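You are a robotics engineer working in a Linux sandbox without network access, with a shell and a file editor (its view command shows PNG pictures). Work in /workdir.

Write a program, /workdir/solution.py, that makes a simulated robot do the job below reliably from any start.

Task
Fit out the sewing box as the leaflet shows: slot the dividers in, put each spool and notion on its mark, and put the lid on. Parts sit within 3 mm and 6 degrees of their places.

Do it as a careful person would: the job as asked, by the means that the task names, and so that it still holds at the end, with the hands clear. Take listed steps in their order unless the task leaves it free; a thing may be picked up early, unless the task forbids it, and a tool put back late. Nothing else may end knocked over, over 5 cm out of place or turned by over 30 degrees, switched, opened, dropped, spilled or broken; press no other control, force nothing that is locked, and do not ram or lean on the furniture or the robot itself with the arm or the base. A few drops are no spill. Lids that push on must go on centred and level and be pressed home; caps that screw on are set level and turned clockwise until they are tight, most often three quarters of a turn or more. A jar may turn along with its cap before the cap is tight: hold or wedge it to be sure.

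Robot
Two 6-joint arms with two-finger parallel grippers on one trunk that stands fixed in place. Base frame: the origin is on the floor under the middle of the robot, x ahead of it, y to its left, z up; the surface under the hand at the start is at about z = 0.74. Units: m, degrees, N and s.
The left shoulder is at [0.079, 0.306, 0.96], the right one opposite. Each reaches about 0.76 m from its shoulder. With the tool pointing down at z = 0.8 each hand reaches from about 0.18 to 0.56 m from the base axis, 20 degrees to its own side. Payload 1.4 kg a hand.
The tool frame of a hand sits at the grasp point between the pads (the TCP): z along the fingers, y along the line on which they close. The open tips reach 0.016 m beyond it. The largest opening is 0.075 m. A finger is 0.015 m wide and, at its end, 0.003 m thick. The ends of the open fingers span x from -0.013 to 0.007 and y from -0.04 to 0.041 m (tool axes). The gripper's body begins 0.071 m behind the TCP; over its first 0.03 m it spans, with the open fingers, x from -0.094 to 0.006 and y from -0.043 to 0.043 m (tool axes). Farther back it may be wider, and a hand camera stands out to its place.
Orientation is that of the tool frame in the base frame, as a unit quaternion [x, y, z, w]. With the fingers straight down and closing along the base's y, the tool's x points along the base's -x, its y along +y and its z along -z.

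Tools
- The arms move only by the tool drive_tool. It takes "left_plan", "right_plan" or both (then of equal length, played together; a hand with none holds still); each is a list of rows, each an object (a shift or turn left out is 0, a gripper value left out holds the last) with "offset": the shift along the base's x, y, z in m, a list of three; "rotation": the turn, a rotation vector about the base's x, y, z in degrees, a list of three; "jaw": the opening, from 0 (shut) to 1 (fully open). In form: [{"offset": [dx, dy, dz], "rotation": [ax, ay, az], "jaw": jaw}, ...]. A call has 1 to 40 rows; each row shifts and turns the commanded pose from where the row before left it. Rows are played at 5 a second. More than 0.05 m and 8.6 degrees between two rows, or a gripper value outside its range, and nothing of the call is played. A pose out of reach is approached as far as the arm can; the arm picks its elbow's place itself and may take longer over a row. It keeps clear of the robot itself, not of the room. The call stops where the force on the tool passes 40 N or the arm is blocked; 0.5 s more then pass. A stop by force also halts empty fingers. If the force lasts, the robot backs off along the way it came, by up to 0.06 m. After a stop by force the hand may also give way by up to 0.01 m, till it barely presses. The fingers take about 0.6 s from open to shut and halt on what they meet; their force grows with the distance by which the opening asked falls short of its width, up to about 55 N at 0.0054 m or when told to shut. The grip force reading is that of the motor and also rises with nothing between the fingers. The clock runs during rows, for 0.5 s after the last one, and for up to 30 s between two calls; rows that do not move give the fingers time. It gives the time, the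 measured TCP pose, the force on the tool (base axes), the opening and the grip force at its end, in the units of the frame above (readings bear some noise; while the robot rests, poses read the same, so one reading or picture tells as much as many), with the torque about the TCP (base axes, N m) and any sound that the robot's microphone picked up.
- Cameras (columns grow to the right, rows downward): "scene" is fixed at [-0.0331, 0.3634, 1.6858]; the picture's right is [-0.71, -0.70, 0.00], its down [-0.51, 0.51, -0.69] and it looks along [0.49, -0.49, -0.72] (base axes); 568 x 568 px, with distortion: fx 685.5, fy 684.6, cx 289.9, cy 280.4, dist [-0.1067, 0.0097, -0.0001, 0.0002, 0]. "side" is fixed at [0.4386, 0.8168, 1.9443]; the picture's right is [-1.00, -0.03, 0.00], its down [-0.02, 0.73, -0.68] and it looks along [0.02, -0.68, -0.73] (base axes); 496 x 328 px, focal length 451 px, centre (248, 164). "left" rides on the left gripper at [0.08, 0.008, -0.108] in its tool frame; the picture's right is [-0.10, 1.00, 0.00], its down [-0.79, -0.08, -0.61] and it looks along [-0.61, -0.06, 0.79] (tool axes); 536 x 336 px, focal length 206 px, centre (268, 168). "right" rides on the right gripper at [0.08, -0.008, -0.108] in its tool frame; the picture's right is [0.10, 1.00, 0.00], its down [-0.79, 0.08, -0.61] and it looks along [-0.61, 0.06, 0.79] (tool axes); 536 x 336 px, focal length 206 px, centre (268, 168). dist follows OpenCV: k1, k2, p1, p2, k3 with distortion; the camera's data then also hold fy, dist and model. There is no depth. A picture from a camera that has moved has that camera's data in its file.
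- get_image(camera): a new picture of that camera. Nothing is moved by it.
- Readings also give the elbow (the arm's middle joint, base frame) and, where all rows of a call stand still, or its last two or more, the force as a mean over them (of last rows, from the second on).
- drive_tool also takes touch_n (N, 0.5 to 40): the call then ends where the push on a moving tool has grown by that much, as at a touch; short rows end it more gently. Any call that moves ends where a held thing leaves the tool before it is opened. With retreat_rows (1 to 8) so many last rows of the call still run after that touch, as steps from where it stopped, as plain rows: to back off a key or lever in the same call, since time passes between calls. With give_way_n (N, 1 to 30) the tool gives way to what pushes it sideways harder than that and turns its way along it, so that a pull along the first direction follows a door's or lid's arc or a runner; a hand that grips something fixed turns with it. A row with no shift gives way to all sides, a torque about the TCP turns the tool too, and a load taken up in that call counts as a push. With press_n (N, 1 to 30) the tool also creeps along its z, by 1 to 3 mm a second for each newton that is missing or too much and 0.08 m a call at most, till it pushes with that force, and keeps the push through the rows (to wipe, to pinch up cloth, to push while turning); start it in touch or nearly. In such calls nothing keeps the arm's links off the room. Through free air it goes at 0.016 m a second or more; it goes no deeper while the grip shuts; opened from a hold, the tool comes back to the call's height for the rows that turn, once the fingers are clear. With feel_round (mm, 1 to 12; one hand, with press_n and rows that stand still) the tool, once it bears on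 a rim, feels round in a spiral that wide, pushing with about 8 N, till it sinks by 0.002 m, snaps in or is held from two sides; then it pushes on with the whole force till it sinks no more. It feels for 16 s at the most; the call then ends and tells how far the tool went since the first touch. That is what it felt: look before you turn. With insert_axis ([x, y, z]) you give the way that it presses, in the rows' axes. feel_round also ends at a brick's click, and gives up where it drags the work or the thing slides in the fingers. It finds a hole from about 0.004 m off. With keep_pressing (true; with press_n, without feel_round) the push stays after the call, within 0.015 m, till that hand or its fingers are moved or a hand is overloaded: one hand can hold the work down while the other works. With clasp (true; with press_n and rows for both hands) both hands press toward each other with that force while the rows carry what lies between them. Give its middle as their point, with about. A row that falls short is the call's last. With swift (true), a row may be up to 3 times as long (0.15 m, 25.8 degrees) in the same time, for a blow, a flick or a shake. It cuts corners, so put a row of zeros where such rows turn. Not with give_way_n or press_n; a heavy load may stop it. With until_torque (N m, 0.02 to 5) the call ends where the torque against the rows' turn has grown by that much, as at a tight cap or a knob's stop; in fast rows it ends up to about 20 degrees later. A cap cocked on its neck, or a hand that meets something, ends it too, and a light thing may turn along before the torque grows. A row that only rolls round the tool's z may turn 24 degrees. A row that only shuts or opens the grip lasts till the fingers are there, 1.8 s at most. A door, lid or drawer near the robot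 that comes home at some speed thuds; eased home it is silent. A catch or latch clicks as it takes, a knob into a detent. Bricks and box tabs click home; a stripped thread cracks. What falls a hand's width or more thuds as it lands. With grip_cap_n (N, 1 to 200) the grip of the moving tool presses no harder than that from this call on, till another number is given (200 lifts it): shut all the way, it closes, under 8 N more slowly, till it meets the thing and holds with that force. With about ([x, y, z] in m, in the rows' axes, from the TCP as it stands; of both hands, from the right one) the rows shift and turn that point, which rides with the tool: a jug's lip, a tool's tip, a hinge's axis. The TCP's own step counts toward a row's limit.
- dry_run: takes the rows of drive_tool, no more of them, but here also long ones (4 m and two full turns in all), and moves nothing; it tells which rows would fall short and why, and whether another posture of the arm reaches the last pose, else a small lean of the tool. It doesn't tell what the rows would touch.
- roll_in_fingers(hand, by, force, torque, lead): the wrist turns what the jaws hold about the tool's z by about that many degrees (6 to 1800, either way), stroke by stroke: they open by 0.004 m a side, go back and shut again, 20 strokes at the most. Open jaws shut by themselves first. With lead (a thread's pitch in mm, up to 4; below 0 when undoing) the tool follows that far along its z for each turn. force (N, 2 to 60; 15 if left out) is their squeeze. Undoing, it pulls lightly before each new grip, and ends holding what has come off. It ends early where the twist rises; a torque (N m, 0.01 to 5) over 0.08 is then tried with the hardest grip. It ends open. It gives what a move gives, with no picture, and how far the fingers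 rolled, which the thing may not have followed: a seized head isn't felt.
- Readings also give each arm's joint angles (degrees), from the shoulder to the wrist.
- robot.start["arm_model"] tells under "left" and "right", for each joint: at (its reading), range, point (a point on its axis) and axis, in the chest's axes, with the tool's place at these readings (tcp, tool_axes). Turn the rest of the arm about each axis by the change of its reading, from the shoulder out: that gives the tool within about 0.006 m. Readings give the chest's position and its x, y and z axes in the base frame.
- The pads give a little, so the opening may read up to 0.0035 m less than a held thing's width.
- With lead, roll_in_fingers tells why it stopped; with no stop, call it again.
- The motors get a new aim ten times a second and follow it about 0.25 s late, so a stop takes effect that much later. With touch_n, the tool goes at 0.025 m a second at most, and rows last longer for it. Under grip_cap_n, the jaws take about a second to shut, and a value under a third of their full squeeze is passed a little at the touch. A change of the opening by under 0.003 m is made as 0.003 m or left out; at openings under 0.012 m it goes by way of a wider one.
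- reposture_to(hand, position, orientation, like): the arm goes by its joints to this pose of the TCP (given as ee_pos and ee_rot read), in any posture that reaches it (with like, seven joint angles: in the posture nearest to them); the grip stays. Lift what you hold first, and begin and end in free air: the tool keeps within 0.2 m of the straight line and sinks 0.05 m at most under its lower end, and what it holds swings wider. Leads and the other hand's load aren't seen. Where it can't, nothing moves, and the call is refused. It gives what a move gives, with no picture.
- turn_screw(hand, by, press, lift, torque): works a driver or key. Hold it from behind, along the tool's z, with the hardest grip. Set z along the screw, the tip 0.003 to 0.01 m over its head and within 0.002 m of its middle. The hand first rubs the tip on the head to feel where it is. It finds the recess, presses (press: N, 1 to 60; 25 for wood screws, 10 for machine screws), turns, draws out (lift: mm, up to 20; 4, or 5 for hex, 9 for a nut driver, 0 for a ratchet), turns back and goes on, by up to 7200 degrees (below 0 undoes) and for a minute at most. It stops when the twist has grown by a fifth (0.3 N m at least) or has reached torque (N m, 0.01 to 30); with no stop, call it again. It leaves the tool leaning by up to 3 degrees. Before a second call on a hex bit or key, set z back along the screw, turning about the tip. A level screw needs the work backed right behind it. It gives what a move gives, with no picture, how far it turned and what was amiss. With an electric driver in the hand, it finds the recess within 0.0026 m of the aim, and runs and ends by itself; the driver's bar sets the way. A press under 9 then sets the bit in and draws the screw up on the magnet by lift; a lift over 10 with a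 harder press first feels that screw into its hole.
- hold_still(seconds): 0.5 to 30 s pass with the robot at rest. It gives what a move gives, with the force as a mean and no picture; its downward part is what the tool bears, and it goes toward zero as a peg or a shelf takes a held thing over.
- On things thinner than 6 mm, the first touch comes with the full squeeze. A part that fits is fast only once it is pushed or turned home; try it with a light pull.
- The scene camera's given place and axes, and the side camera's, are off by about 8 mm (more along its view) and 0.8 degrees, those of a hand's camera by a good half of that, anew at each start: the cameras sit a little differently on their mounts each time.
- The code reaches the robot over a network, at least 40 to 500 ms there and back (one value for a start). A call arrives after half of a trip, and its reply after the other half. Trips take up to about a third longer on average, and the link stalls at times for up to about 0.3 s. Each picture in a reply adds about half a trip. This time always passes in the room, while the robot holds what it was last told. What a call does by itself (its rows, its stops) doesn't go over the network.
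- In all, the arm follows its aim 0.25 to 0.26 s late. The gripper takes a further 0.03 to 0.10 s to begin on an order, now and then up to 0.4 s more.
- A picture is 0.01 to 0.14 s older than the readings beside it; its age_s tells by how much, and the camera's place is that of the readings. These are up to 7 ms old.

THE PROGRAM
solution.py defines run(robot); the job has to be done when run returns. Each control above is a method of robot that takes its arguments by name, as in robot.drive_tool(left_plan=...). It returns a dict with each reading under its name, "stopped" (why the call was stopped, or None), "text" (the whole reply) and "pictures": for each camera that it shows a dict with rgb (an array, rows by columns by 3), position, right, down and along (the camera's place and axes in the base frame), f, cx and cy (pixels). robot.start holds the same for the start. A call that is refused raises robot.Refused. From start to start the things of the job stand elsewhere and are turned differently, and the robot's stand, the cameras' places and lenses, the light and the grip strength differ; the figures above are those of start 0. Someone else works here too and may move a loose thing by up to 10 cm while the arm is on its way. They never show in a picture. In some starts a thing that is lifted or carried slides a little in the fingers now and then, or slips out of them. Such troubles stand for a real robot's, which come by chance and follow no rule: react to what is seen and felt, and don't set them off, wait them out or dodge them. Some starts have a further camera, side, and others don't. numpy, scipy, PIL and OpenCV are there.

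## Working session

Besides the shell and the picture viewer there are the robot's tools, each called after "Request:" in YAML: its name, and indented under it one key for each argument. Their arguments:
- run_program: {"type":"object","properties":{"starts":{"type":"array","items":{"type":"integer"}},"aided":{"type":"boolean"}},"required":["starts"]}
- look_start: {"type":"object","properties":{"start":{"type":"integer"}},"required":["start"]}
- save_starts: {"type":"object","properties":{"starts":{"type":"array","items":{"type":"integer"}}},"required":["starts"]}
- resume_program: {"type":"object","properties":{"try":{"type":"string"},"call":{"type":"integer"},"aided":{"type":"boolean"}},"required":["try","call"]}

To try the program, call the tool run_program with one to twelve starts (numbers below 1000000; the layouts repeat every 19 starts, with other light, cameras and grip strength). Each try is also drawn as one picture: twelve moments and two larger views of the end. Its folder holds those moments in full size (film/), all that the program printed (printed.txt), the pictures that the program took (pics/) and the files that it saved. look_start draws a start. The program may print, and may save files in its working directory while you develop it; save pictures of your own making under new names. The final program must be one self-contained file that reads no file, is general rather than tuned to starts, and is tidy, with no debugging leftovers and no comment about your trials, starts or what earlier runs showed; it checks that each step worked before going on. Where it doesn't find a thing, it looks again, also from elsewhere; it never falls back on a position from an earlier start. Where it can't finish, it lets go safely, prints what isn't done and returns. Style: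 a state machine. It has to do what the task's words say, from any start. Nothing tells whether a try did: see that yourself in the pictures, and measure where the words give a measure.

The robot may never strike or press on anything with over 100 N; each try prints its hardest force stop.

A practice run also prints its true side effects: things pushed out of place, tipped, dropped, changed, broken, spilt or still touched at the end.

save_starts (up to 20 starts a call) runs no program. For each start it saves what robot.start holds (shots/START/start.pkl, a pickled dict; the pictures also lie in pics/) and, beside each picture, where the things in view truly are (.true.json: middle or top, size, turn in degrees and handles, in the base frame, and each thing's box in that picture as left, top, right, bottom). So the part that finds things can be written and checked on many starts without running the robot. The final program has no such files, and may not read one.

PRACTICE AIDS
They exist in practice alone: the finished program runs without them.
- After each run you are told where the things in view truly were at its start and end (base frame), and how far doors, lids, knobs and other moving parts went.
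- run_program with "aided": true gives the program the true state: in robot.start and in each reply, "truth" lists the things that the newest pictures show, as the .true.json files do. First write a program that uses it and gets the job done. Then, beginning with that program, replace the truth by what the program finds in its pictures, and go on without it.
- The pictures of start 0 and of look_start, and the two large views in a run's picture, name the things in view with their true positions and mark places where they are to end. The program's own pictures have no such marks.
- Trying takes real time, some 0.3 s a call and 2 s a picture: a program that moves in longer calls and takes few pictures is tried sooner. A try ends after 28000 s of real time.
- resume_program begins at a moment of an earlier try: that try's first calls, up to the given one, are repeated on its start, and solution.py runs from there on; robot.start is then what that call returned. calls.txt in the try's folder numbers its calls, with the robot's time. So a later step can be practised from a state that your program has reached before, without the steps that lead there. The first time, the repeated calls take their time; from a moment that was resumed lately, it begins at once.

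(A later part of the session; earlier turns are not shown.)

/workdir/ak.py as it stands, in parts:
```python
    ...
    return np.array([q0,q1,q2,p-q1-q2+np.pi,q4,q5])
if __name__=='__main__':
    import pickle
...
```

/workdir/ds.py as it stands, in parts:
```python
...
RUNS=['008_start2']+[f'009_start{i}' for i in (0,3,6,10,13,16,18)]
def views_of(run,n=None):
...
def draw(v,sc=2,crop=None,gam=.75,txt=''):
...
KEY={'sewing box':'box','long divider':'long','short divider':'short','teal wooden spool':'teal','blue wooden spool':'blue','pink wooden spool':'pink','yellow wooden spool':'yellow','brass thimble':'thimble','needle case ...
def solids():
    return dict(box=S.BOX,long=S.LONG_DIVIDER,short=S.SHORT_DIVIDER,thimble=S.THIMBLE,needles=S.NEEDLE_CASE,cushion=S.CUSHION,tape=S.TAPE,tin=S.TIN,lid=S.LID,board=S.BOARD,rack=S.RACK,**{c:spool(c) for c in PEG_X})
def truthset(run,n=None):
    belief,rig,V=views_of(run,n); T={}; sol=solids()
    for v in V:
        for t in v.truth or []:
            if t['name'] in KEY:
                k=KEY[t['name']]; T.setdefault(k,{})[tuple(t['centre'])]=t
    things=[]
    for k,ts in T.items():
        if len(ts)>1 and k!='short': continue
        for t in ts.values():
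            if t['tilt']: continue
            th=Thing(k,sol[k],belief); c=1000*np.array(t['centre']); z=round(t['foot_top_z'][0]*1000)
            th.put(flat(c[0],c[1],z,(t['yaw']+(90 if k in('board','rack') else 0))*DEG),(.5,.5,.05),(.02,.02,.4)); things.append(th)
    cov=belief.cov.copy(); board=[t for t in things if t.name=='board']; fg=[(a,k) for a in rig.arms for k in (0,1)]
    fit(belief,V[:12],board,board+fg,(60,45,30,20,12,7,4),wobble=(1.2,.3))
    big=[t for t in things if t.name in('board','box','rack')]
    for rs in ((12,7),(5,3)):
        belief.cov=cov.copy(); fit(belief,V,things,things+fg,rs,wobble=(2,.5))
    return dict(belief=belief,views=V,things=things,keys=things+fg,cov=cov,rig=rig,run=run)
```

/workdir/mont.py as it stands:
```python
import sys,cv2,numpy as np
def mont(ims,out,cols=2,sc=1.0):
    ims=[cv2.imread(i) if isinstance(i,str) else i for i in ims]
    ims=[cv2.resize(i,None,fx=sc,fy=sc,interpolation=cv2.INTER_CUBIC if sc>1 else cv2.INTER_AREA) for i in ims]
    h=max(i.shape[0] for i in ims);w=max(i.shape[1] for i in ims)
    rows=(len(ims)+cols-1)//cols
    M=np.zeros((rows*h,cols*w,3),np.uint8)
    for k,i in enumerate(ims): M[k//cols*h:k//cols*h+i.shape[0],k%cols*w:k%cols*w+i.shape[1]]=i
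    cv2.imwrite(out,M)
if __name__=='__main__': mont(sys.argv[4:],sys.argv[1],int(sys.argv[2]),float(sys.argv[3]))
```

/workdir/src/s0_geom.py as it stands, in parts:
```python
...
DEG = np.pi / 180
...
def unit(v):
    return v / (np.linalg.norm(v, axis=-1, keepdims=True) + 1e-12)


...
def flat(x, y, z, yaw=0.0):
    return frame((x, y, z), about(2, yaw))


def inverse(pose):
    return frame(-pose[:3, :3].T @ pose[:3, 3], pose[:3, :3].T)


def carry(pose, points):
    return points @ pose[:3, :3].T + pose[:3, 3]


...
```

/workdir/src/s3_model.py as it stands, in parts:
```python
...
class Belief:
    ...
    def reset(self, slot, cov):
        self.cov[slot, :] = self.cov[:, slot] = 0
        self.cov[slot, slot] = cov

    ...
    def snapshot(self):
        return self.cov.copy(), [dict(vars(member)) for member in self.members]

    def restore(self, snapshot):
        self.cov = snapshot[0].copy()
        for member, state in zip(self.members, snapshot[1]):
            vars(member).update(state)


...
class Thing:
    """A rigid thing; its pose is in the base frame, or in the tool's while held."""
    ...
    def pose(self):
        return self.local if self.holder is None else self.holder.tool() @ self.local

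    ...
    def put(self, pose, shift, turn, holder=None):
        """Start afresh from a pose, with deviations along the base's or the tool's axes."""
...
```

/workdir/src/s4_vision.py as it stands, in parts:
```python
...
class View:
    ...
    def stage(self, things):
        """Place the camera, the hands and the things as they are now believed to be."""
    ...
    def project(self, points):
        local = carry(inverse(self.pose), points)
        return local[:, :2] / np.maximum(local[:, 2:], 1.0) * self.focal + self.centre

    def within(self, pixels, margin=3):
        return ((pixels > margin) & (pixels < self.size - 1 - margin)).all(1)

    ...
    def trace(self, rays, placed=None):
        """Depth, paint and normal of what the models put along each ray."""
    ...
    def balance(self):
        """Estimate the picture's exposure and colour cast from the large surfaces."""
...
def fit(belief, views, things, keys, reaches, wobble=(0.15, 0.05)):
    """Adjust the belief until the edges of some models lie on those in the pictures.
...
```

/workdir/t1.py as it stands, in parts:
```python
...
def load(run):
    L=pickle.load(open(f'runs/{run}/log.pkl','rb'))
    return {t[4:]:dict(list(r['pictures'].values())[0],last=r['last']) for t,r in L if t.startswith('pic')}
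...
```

View /workdir/v/a.png

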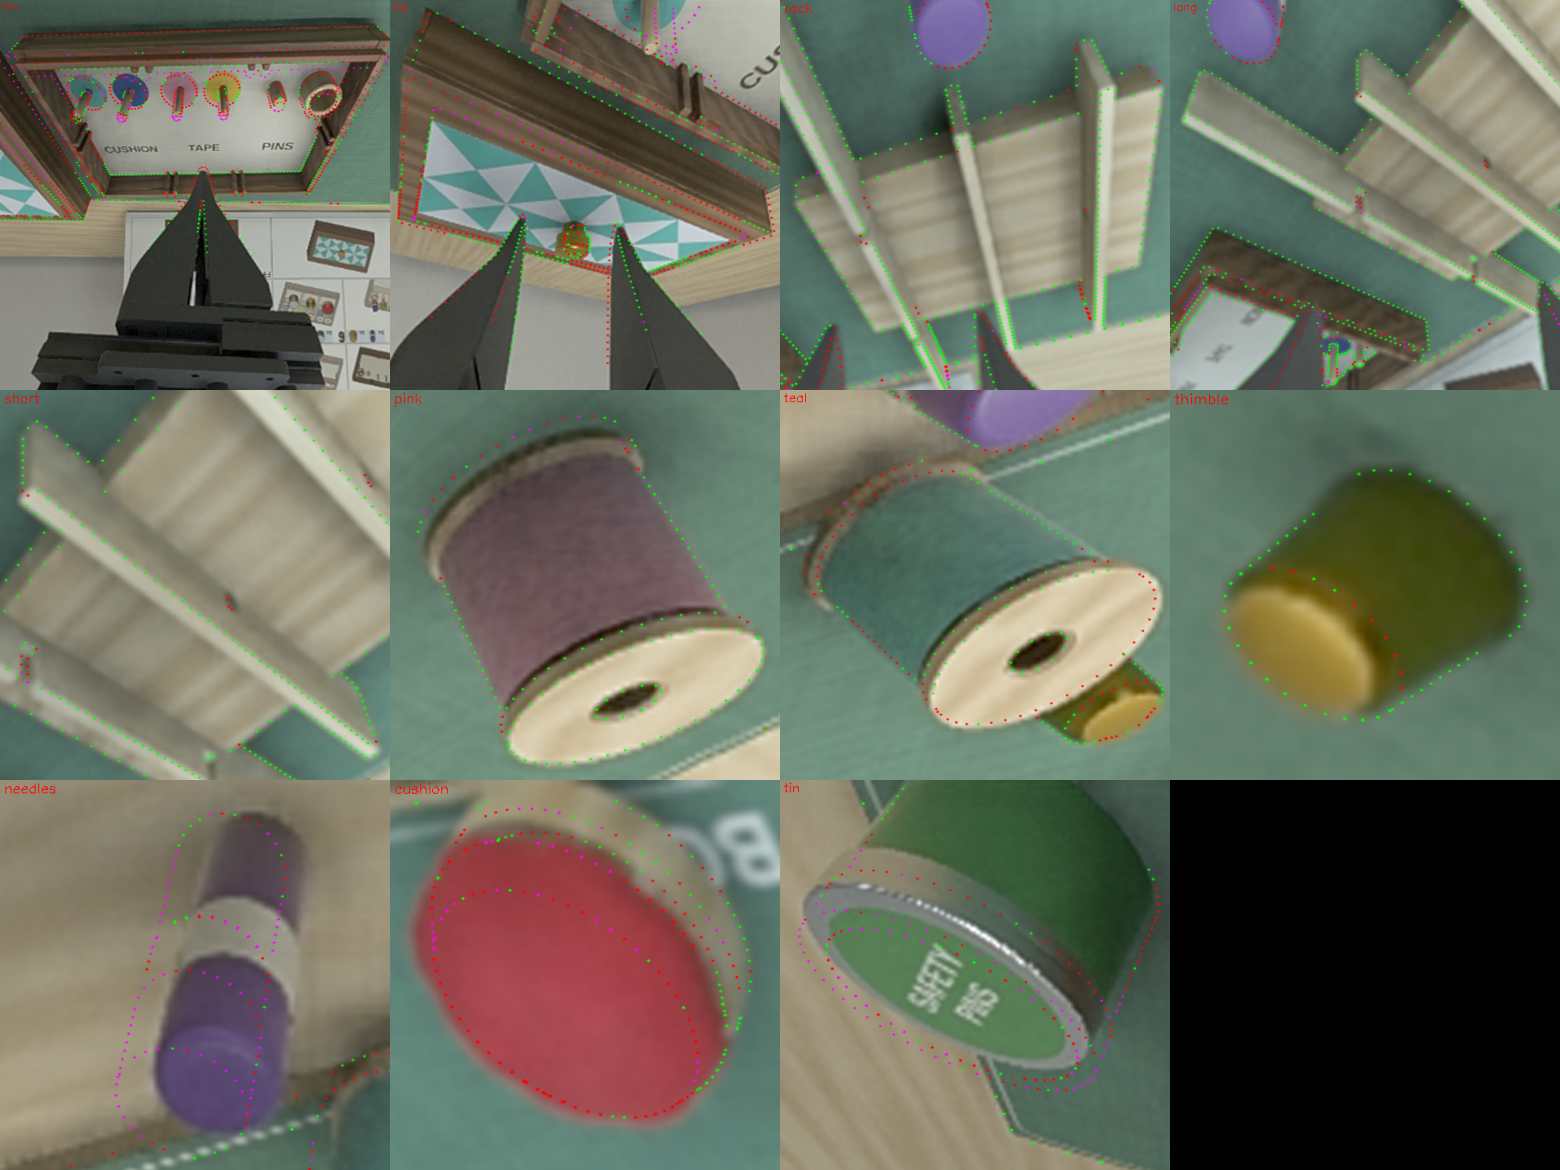

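```bash
cd /workdir; export OMP_NUM_THREADS=1 OPENBLAS_NUM_THREADS=1; cat > f_kin.py <<'E'
from bundle import *
import pickle,sys
def freefit(run):
    belief,rig,V=views_of(run); T={}; sol=solids()
    for v in V:
        for t in v.truth or []:
            if t['name'] in KEY: T.setdefault(KEY[t['name']],{})[tuple(t['centre'])]=t
    things=[]
    for k,ts in T.items():
        if len(ts)>1 and k!='short': continue
        for t in ts.values():
            if t['tilt']: continue
            th=Thing(k,sol[k],belief); c=1000*np.array(t['centre']); z=round(t['foot_top_z'][0]*1000)
            th.put(flat(c[0],c[1],z,(t['yaw']+(90 if k in('board','rack') else 0))*DEG),(.4,.4,.05),(.02,.02,.3)); things.append(th)
    cov=belief.cov.copy(); board=[t for t in things if t.name=='board']; fg=[(a,k) for a in rig.arms for k in (0,1)]
    fit(belief,V[:12],board,board+fg,(60,45,30,20,12,7,4,2),wobble=(1.2,.3)); fit(belief,V[:12],things,things,(6,4,2),wobble=(1.2,.3))
    snap=belief.snapshot(); Q=[]
    for v in V:
        best=None; w0=v.wobble.copy()
        for rs in ((4,3,2),(10,6,4,3,2),(30,20,12,8,5,3,2)):
            belief.restore(snap); belief.cov=np.eye(len(belief.cov))*1e-12; v.wobble=w0.copy()
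            q=fit(belief,[v],things,things,rs,(8,2)); n=sum(c for c,_ in q.values()); s=sum(c*x for c,x in q.values())/max(n,1)
            if best is None or s>best[0]: best=(s,v.wobble.copy(),n)
        v.wobble=best[1]; Q.append(best[0])
    belief.restore(snap); print(run,np.array(Q))
    return dict(belief=belief,views=V,things=things,keys=things,cov=cov,rig=rig,run=run,Q=Q)
if __name__=='__main__':
    for r in RUNS[int(sys.argv[1])::2]:
        d=freefit(r); pickle.dump(dict(w=[v.wobble for v in d['views']],arms=[(a.errors,a.mount) for a in d['rig'].arms],things=[(t.name,t.local) for t in d['things']],Q=d['Q']),open(f'v/ff_{r}.pkl','wb'))
E
time (python f_kin.py 0 & python f_kin.py 1; wait)
```

```text
009_start0 [0.71 0.73 0.78 0.77 0.77 0.75 0.75 0.78 0.57 0.81 0.74 0.71 0.7  0.68 0.75 0.7  0.68 0.53 0.74 0.78 0.67 0.7  0.69 0.69 0.8  0.73 0.79]
009_start6 [0.74 0.69 0.76 0.73 0.74 0.79 0.83 0.73 0.81 0.65 0.78 0.68 0.83 0.77 0.79 0.74 0.66 0.71 0.56 0.48 0.81 0.6  0.43 0.85 0.67 0.69 0.58]
009_start13 [0.64 0.58 0.78 0.72 0.9  0.68 0.67 0.73 0.52 0.7  0.65 0.61 0.77 0.88 0.95 0.37 0.38 0.65 0.66 0.72 0.63 0.68 0.66 0.7  0.68 0.8  0.74]
009_start18 [0.68 0.64 0.8  0.64 0.72 0.72 0.86 0.74 0.71 0.66 0.74 0.62 0.79 0.62 0.82 0.81 0.69 0.65 0.63 0.85 0.87 0.8  0.61 0.72 0.82 0.65 0.67]
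008_start2 [0.65 0.71 0.82 0.64 0.7  0.7  0.68 0.78 0.6  0.75 0.69 0.62 0.85 0.7  0.56 0.62 0.59 0.55 0.69 0.26 0.68 0.7  0.68 0.77 0.81 0.55 0.77]
009_start3 [0.75 0.73 0.76 0.76 0.86 0.79 0.79 0.75 0.7  0.77 0.74 0.74 0.87 0.71 0.6  0.55 0.77 0.61 0.63 0.76 0.79 0.72 0.66 0.82 0.73 0.9  0.88]
009_start10 [0.69 0.65 0.79 0.63 0.72 0.6  0.79 0.69 0.73 0.67 0.71 0.6  0.65 0.61 0.71 0.78 0.75 0.6  0.6  0.58 0.6  0.59 0.51 0.57 0.7  0.7  0.6 ]
009_start16 [0.62 0.73 0.81 0.69 0.72 0.66 0.76 0.76 0.66 0.83 0.7  0.6  0.69 0.85 0.71 0.83 0.68 0.6  0.6  0.5  0.86 0.72 0.81 0.6  0.79 0.7  0.3 ]
real	2m11.393s
user	4m9.061s
sys	0m11.646s
```

```bash
cd /workdir; export OMP_NUM_THREADS=1 OPENBLAS_NUM_THREADS=1; cat >> ds.py <<'E'
def loadff(run,qmin=.5):
    import pickle
    belief,rig,V=views_of(run); d=pickle.load(open(f'v/ff_{run}.pkl','rb')); sol=solids(); things=[]
    for a,(e,m) in zip(rig.arms,d['arms']): a.errors,a.mount=e,m
    for n,T in d['things']:
        th=Thing(n,sol[n],belief); th.put(T,(.4,.4,.05),(.02,.02,.3)); things.append(th)
    for v,w in zip(V,d['w']): v.wobble=w; v.stage(things); v.balance()
    for a in rig.arms: belief.reset(a.slot,np.eye(21)*1e-12)
    return dict(belief=belief,views=[v for v,q in zip(V,d['Q']) if q>qmin],things=things,keys=things,cov=belief.cov.copy(),rig=rig,run=run)
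def closest(sets,name,pt,n,size=40,out=400,gam=.7,front=None):
    c=[]
    for d in sets:
        for t in d['things']:
            if t.name!=name: continue
            for v in d['views']:
                for p in np.atleast_2d(pt):
                    P=carry(t.local,p[None].astype(float)); z=carry(inverse(v.pose),P)[0,2]; u=v.project(P); r=size*v.focal/max(z,1)/2
                    far=np.linalg.norm(P-v.pose[:3,3])
                    if z>30 and v.within(u,r).all() and v.trace(unit(P-v.pose[:3,3]))[0][0]>far-6: c.append((z,len(c),v,u[0],r))
    ims=[]
    for z,_,v,u,r in sorted(c)[:n]:
        sc=int(np.ceil(out/(2*r))); ims.append(cv2.resize(draw(v,sc,(int(u[0]-r),int(u[1]-r),int(u[0]+r),int(u[1]+r)),gam),(out,out),interpolation=cv2.INTER_AREA))
    return ims
E
python - <<'E'
from ds import *
sets=[loadff(r) for r in RUNS]
ims=closest(sets,'lid',np.array([0,0,48]),4,45)+closest(sets,'lid',np.array([[sx*108,sy*68,34] for sx in(-1,1) for sy in(-1,1)]),4,60)+closest(sets,'long',np.array([[-100,0,14],[100,0,14],[-35,0,25]]),4,45)+closest(sets,'box',np.array([[105,0,32],[-105,0,32],[35,65,32],[-35,65,32],[35,-65,32],[-35,-65,32]]),4,35,gam=.5)
mont(ims,'v/a.png',4)
E
```

```text
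(no output)
```

View /workdir/v/a.png

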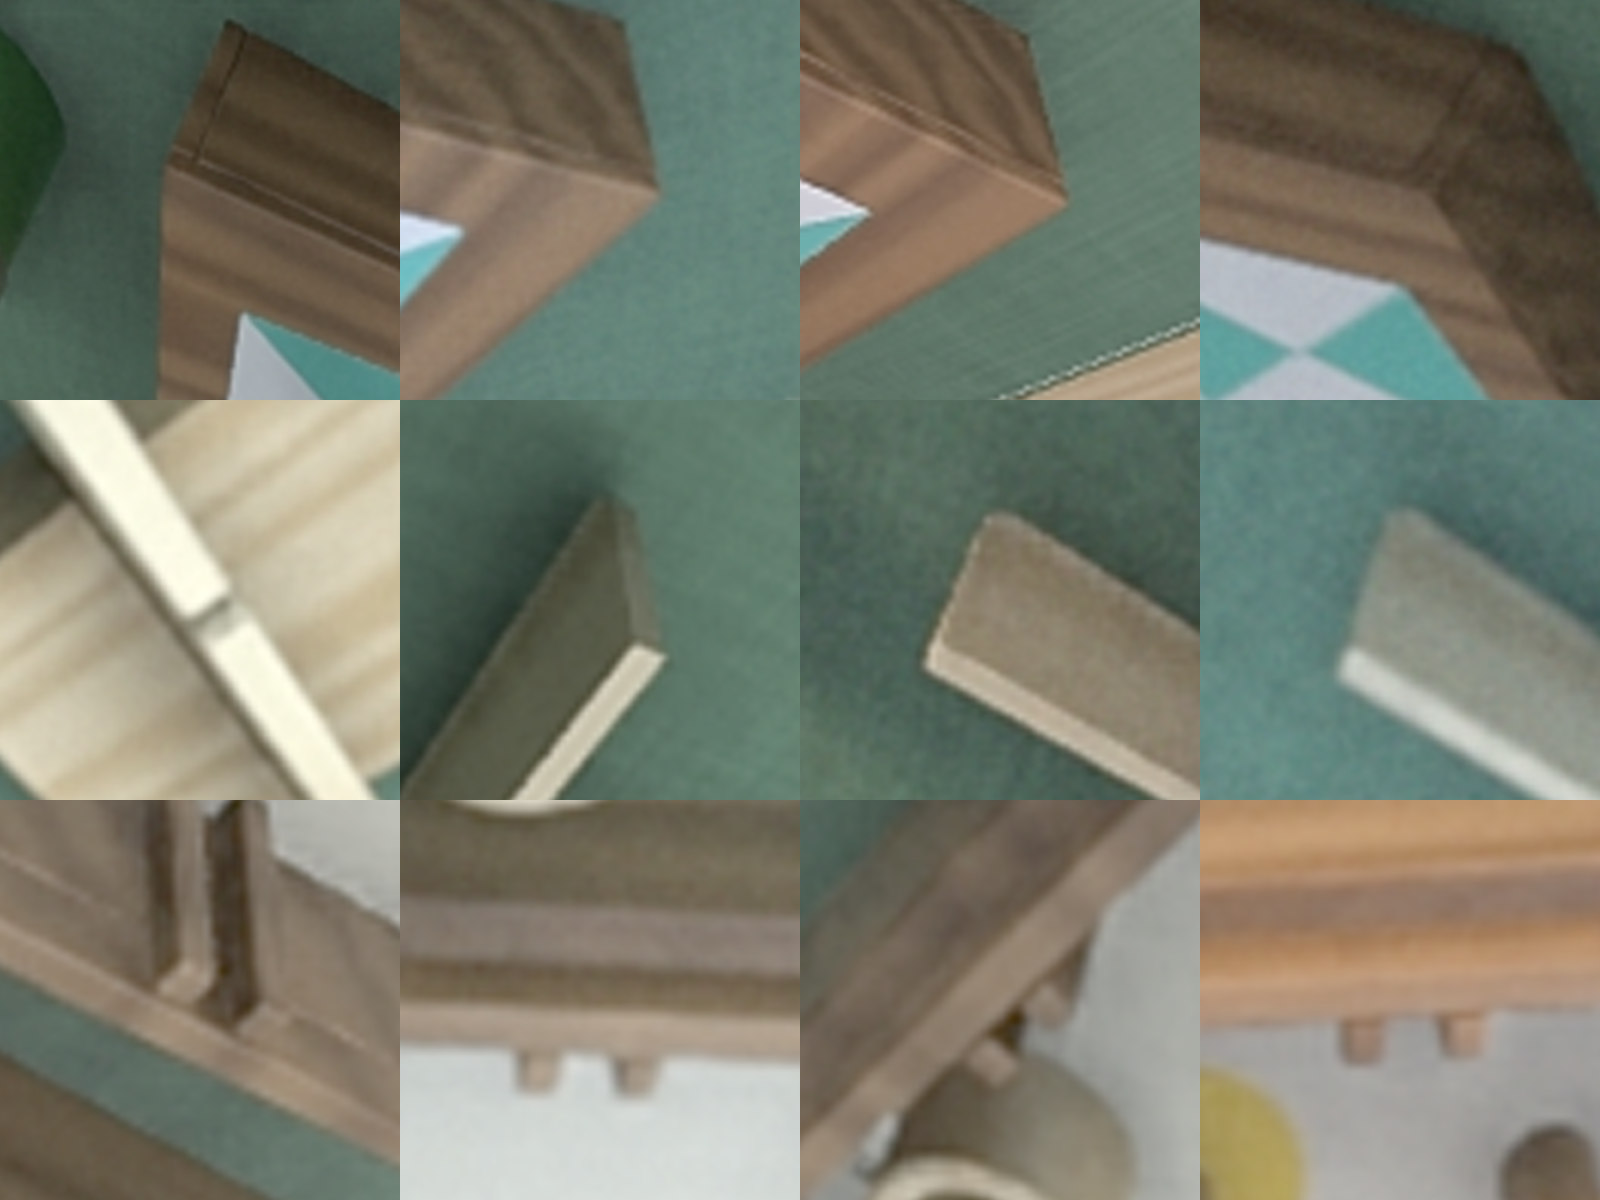

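```bash
cd /workdir && ls && wc -l src/* && cat src/s0_geom.py src/s1a_paint.py src/s1_solid.py
```

```text
ak.py
build.sh
bundle.py
dev.py
dims.py
ds.py
ex_lib.py
f_all.py
f_fing.py
f_kin.py
geo.py
lib.py
mont.py
old
pics
rp.py
runs
shots
solution.py
src
start0
t1.py
tools.py
v
vis0.py
x_survey.py
  154 src/s0_geom.py
  126 src/s1_solid.py
   40 src/s1a_paint.py
   79 src/s2_shapes.py
  153 src/s3_model.py
  204 src/s4_vision.py
   67 src/s5_robot.py
  823 total
"""Fit out the sewing box: dividers, spools, notions and lid.

The two hand cameras are matched against solid models of the things.  One
Kalman filter holds the poses of the things together with the errors of the
arms and of the camera mounts, so every picture also refines the calibration.
Lengths are in millimetres and angles in radians unless a name says otherwise.
"""
import itertools

import cv2
import numpy as np
from scipy.linalg import block_diag
from scipy.spatial import ConvexHull
from scipy.spatial.transform import Rotation

DEG = np.pi / 180
TABLE = 740.0
UP = np.array([0.0, 0.0, 1.0])


# ---------------------------------------------------------------- geometry

def unit(v):
    return v / (np.linalg.norm(v, axis=-1, keepdims=True) + 1e-12)


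def about(axis, angle):
    """Rotation matrix about the x (0), y (1) or z (2) axis."""
    i, j = (axis + 1) % 3, (axis + 2) % 3
    m = np.eye(3)
    m[i, i] = m[j, j] = np.cos(angle)
    m[j, i] = np.sin(angle)
    m[i, j] = -m[j, i]
    return m


def frame(place=(0, 0, 0), turn=None):
    pose = np.eye(4)
    pose[:3, 3] = place
    if turn is not None:
        pose[:3, :3] = turn
    return pose


def flat(x, y, z, yaw=0.0):
    return frame((x, y, z), about(2, yaw))


def inverse(pose):
    return frame(-pose[:3, :3].T @ pose[:3, 3], pose[:3, :3].T)


def carry(pose, points):
    return points @ pose[:3, :3].T + pose[:3, 3]


def rotation(vector):
    return cv2.Rodrigues(np.asarray(vector, float))[0]


def rotvec(matrix):
    return Rotation.from_matrix(matrix).as_rotvec()


def nudge(step):
    """Pose of a small step: a shift and a rotation vector."""
    return frame(step[:3], rotation(step[3:]))


def shifted(pose, by):
    return frame(by) @ pose


def between(a, b, share):
    turn = rotation(share * rotvec(b[:3, :3] @ a[:3, :3].T))
    return frame(a[:3, 3] + share * (b[:3, 3] - a[:3, 3]), turn @ a[:3, :3])


def twists(pose):
    """Base-frame twists of the six small steps of a pose along its own axes."""
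    axes = pose[:3, :3]
    swing = np.cross(pose[:3, 3], axes.T).T
    return np.block([[axes, swing], [np.zeros((3, 3)), axes]])


def yaw_of(pose):
    return np.arctan2(pose[1, 0], pose[0, 0])


def lean_of(pose):
    return np.arccos(np.clip(pose[2, 2], -1, 1))


def wrap(angle):
    return (angle + np.pi) % (2 * np.pi) - np.pi


def spread(shift, turn):
    """Covariance of a pose from its deviations in mm and in degrees."""
    return np.diag(np.r_[np.ones(3) * shift, np.ones(3) * turn * DEG] ** 2)


# -------------------------------------------------------------- kinematics

DOWN = np.diag([-1.0, 1.0, -1.0])
UPPER_ARM = 264.0
FOREARM = np.array([245.0, 0.0, 60.0])
WRIST = 74.0
WRIST_TO_TCP = np.array([44.0, 0.0, 166.3])
JOINT_LOW = np.array([-100, -60, 33, -86, -82, -114]) * DEG
JOINT_HIGH = np.array([100, 100, 165, 86, 82, 114]) * DEG


def tool_pose(place, heading, tilt=0.0, roll=0.0):
    """Fingers down, turned to a heading; a positive tilt points them outward."""
    return frame(place, about(2, heading) @ about(1, -tilt) @ about(0, roll) @ DOWN)


def chain(shoulder, q):
    """The tool's pose, and a point on and the axis of each of the six joints."""
    swing = about(2, q[0])
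    upper = swing @ about(1, q[1])
    fore = swing @ about(1, q[1] + q[2] - np.pi / 2)
    hand = swing @ about(1, q[1] + q[2] + q[3] - np.pi)
    rolled = hand @ about(0, -q[4])
    turn = rolled @ about(2, -q[5]) @ DOWN
    root = shoulder + 20 * swing[:, 0]
    elbow = root + UPPER_ARM * upper[:, 2]
    knuckle = elbow + fore @ FOREARM
    wrist = knuckle - WRIST * hand[:, 2]
    points = np.array([shoulder, root, elbow, knuckle, wrist, wrist])
    axes = np.array([UP, swing[:, 1], swing[:, 1], swing[:, 1], -hand[:, 0], -rolled[:, 2]])
    return frame(wrist + turn @ WRIST_TO_TCP, turn), points, axes


def solve_joints(shoulder, pose):
    """Joint angles for a tool pose, or None where the arm is too short."""
    wrist = pose[:3, 3] - pose[:3, :3] @ WRIST_TO_TCP - shoulder
    swing = np.arctan2(wrist[1], wrist[0])
    m = about(2, -swing) @ pose[:3, :3] @ DOWN
    pitch = np.arctan2(m[0, 2], m[2, 2])
    out = np.hypot(wrist[0], wrist[1]) - 20 + WRIST * np.sin(pitch)
    up = wrist[2] + WRIST * np.cos(pitch)
    fore = np.linalg.norm(FOREARM)
    cosine = (out * out + up * up - UPPER_ARM ** 2 - fore ** 2) / (2 * UPPER_ARM * fore)
    if abs(cosine) > 1:
        return None
    bend = np.arccos(cosine)
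    lift = np.arctan2(out, up) - np.arctan2(fore * np.sin(bend), UPPER_ARM + fore * cosine)
    elbow = bend + np.arctan2(FOREARM[2], FOREARM[0])
    return np.array([swing, lift, elbow, pitch - lift - elbow + np.pi,
                     np.arcsin(np.clip(m[1, 2], -1, 1)), -np.arctan2(m[1, 0], m[1, 1])])


# ------------------------------------------------------------------ paints

# Mean and deviation of log brightness, log red/green and log blue/green.
PALETTE = {
    'table': (5.07, 0.10, -0.26, 0.35, 0.15, 0.18),
    'board': (4.51, -0.47, -0.22, 0.35, 0.15, 0.18),
    'black': (3.95, -0.04, 0.04, 0.35, 0.15, 0.18),
    'walnut': (4.28, 0.28, -0.27, 0.35, 0.15, 0.18),
    'liner': (5.30, -0.01, -0.02, 0.35, 0.15, 0.18),
    'beech': (5.14, 0.11, -0.19, 0.35, 0.15, 0.18),
    'patch': (5.12, -0.28, -0.03, 0.35, 0.3, 0.18),
    'hole': (3.76, 0.20, -0.34, 0.35, 0.15, 0.18),
    'teal': (4.72, -0.62, -0.04, 0.35, 0.15, 0.18),
    'blue': (4.32, -0.26, 0.69, 0.35, 0.15, 0.18),
    'pink': (4.90, 0.44, 0.17, 0.35, 0.15, 0.18),
    'yellow': (4.63, 0.17, -0.99, 0.35, 0.15, 0.18),
    'purple': (4.54, 0.46, 0.88, 0.35, 0.15, 0.18),
    'white': (5.22, 0.00, 0.00, 0.35, 0.15, 0.18),
    'brass': (4.34, 0.25, -1.19, 0.35, 0.15, 0.18),
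    'red': (4.25, 1.45, 0.22, 0.35, 0.15, 0.18),
    'green': (4.38, -0.61, -0.61, 0.35, 0.15, 0.18),
    'steel': (4.96, 0.03, -0.07, 0.35, 0.15, 0.18),
    'tape': (4.68, 0.15, -1.24, 0.35, 0.15, 0.18),
}
PAINTS = list(PALETTE)
TONE_MEAN = np.array(list(PALETTE.values()))[:, :3]
TONE_SPREAD = np.array(list(PALETTE.values()))[:, 3:]
LOG_TO_TONE = np.array([[1 / 3, 1, 0], [1 / 3, -1, -1], [1 / 3, 0, 1]])
TONE_TO_LOG = np.linalg.inv(LOG_TO_TONE)


def tone(rgb):
    return np.log(rgb + 10.0) @ LOG_TO_TONE


def oddness(tones, paints):
    """Squared distance of tones from paints, in deviations."""
    return (((tones - TONE_MEAN[paints]) / TONE_SPREAD[paints]) ** 2).sum(-1)


# ------------------------------------------------------------------ solids

class Solid:
    """A shape made of convex hulls and of cone sections along its z axis.

    A hull is (corners, paint); a cone is (x, y, z0, z1, r0, r1, paint).
    """

    def __init__(self, hulls=(), cones=(), step=4.0):
        self.step = step
        self.paints = np.array([PAINTS.index(part[-1]) for part in [*hulls, *cones]])
        self.cones = np.array([cone[:6] for cone in cones], float).reshape(-1, 6)
        faces, lines = [], []
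        for corners, _ in hulls:
            planes, edges = self._faces_and_edges(np.array(corners, float))
            faces.append(planes)
            lines += [self._line(a, b, step) for a, b in edges]
        most = max(map(len, faces), default=1)
        padded = [planes[np.arange(most) % len(planes)] for planes in faces]
        self.planes = np.array(padded).reshape(-1, most, 4).transpose(1, 0, 2)
        for x, y, z0, z1, r0, r1 in self.cones:
            for z, r in ((z0, r0), (z1, r1)):
                a = np.linspace(0, 2 * np.pi, max(8, int(9 * r / step + 0.37)), endpoint=False)
                lines.append(np.c_[x + r * np.cos(a), y + r * np.sin(a), z + 0 * a,
                                   -np.sin(a), np.cos(a), 0 * a])
        self.edges = np.vstack(lines)
        self.points = self.edges[:, :3]
        self.low, self.high = self.points.min(0), self.points.max(0)
        self.middle = (self.low + self.high) / 2
        self.radius = np.linalg.norm(self.points - self.middle, axis=1).max() + 3

    @staticmethod
    def _faces_and_edges(corners):
        planes = []
        for plane in ConvexHull(corners).equations:
            if all(plane[:3] @ other[:3] < 1 - 1e-6 for other in planes):
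                planes.append(plane)
        planes = np.array(planes)
        on = abs(corners @ planes[:, :3].T + planes[:, 3]) < 1e-3
        pairs = itertools.combinations(range(len(corners)), 2)
        return planes, [(corners[i], corners[j]) for i, j in pairs if (on[i] & on[j]).sum() > 1]

    @staticmethod
    def _line(a, b, step):
        count = int(np.linalg.norm(b - a) / step + 0.6137)
        shares = (np.arange(count) + 0.5) / max(count, 1)
        return np.c_[a + np.outer(shares, b - a), np.tile(unit(b - a), (count, 1))]

    def outline(self, eye):
        """Points and directions of all edges, with the cones' contours from there."""
        lines = [self.edges]
        for x, y, z0, z1, r0, r1 in self.cones[self.cones[:, 3] - self.cones[:, 2] > 1]:
            radius = r0 + (r1 - r0) * (eye[2] - z0) / (z1 - z0)
            half = np.arccos(np.clip(radius / (np.hypot(eye[0] - x, eye[1] - y) + 1e-9), -1, 1))
            for a in np.arctan2(eye[1] - y, eye[0] - x) + np.array([-half, half]):
                out = np.array([np.cos(a), np.sin(a), 0])
                lines.append(self._line(r0 * out + (x, y, z0), r1 * out + (x, y, z1),
                                        self.step / 1.5))
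        lines = np.vstack(lines)
        return lines[:, :3], lines[:, 3:]

    def cast(self, eye, rays):
        """Depth, paint and normal where each ray first meets the shape."""
        count = self.planes.shape[1]
        x, y, z0, z1, r0, r1 = self.cones.T[:, :, None]
        dx, dy, dz = rays.T
        with np.errstate(all='ignore'):
            facing = self.planes[..., :3].astype(np.float32) @ rays.T.astype(np.float32)
            gap = (self.planes[..., :3] @ eye + self.planes[..., 3]).astype(np.float32)
            cross = -gap[..., None] / facing
            enter = np.where(facing < 0, cross, -np.inf)
            first = enter.max(0)
            through = (first > 0) & (first <= np.where(facing < 0, np.inf, cross).min(0))
            slope = (r1 - r0) / (z1 - z0)
            ox, oy, radius = eye[0] - x, eye[1] - y, r0 + slope * (eye[2] - z0)
            a = dx * dx + dy * dy - (slope * dz) ** 2
            b = ox * dx + oy * dy - radius * slope * dz
            side = (-b - np.sqrt(b * b - a * (ox * ox + oy * oy - radius * radius))) / a
            height = eye[2] + side * dz
            side = np.where((side > 0) & (height >= z0) & (height <= z1), side, np.inf)
            cap = (np.where(dz < 0, z1, z0) - eye[2]) / dz
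            inside = (ox + cap * dx) ** 2 + (oy + cap * dy) ** 2 <= np.where(dz < 0, r1, r0) ** 2
            cap = np.where((cap > 0) & inside, cap, np.inf)
        depths = np.vstack([np.where(through, first, np.inf), np.minimum(side, cap)])
        part, depth = depths.argmin(0), depths.min(0)
        normal = np.zeros_like(rays)
        k = np.flatnonzero(np.isfinite(depth) & (part < count))
        normal[k] = self.planes[enter[:, part[k], k].argmax(0), part[k], :3]
        k = np.flatnonzero(np.isfinite(depth) & (part >= count))
        j = part[k] - count
        outward = unit(eye[:2] + rays[k, :2] * depth[k, None] - self.cones[j, :2])
        normal[k] = np.where((cap[j, k] <= side[j, k])[:, None], -np.sign(dz[k, None]) * UP,
                             unit(np.c_[outward, -slope[j]]))
        return depth, self.paints[part], normal

    def distance(self, points):
        """A lower bound of each point's distance from the shape; negative inside."""
        hulls = (self.planes[..., :3] @ points.T + self.planes[..., 3:]).max(0)
        x, y, z0, z1, r0, r1 = self.cones.T[:, :, None]
        px, py, pz = points.T
        radius = r0 + (r1 - r0) * np.clip((pz - z0) / (z1 - z0), 0, 1)
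        cones = np.maximum(np.hypot(px - x, py - y) - radius, np.maximum(z0 - pz, pz - z1))
        return np.vstack([hulls, cones]).min(0)


def gap_between(a, pose_a, b, pose_b, most=25.0):
    """Clearance between two placed solids, counted up to `most`."""
    if np.linalg.norm(carry(pose_a, a.middle) - carry(pose_b, b.middle)) > a.radius + b.radius + most:
        return most
    relative = inverse(pose_a) @ pose_b
    for solid, points in ((a, carry(relative, b.points)), (b, carry(inverse(relative), a.points))):
        points = points[((points > solid.low - most) & (points < solid.high + most)).all(1)]
        if len(points):
            most = min(most, max(solid.distance(points).min(), 0.0))
    return most


def block(xs, ys, zs, paint):
    return list(itertools.product(xs, ys, zs)), paint


def turned(profile, x=0.0, y=0.0):
    """Cone sections from rows of (z0, z1, r0, r1, paint)."""
    return [(x, y, *row) for row in profile]
```

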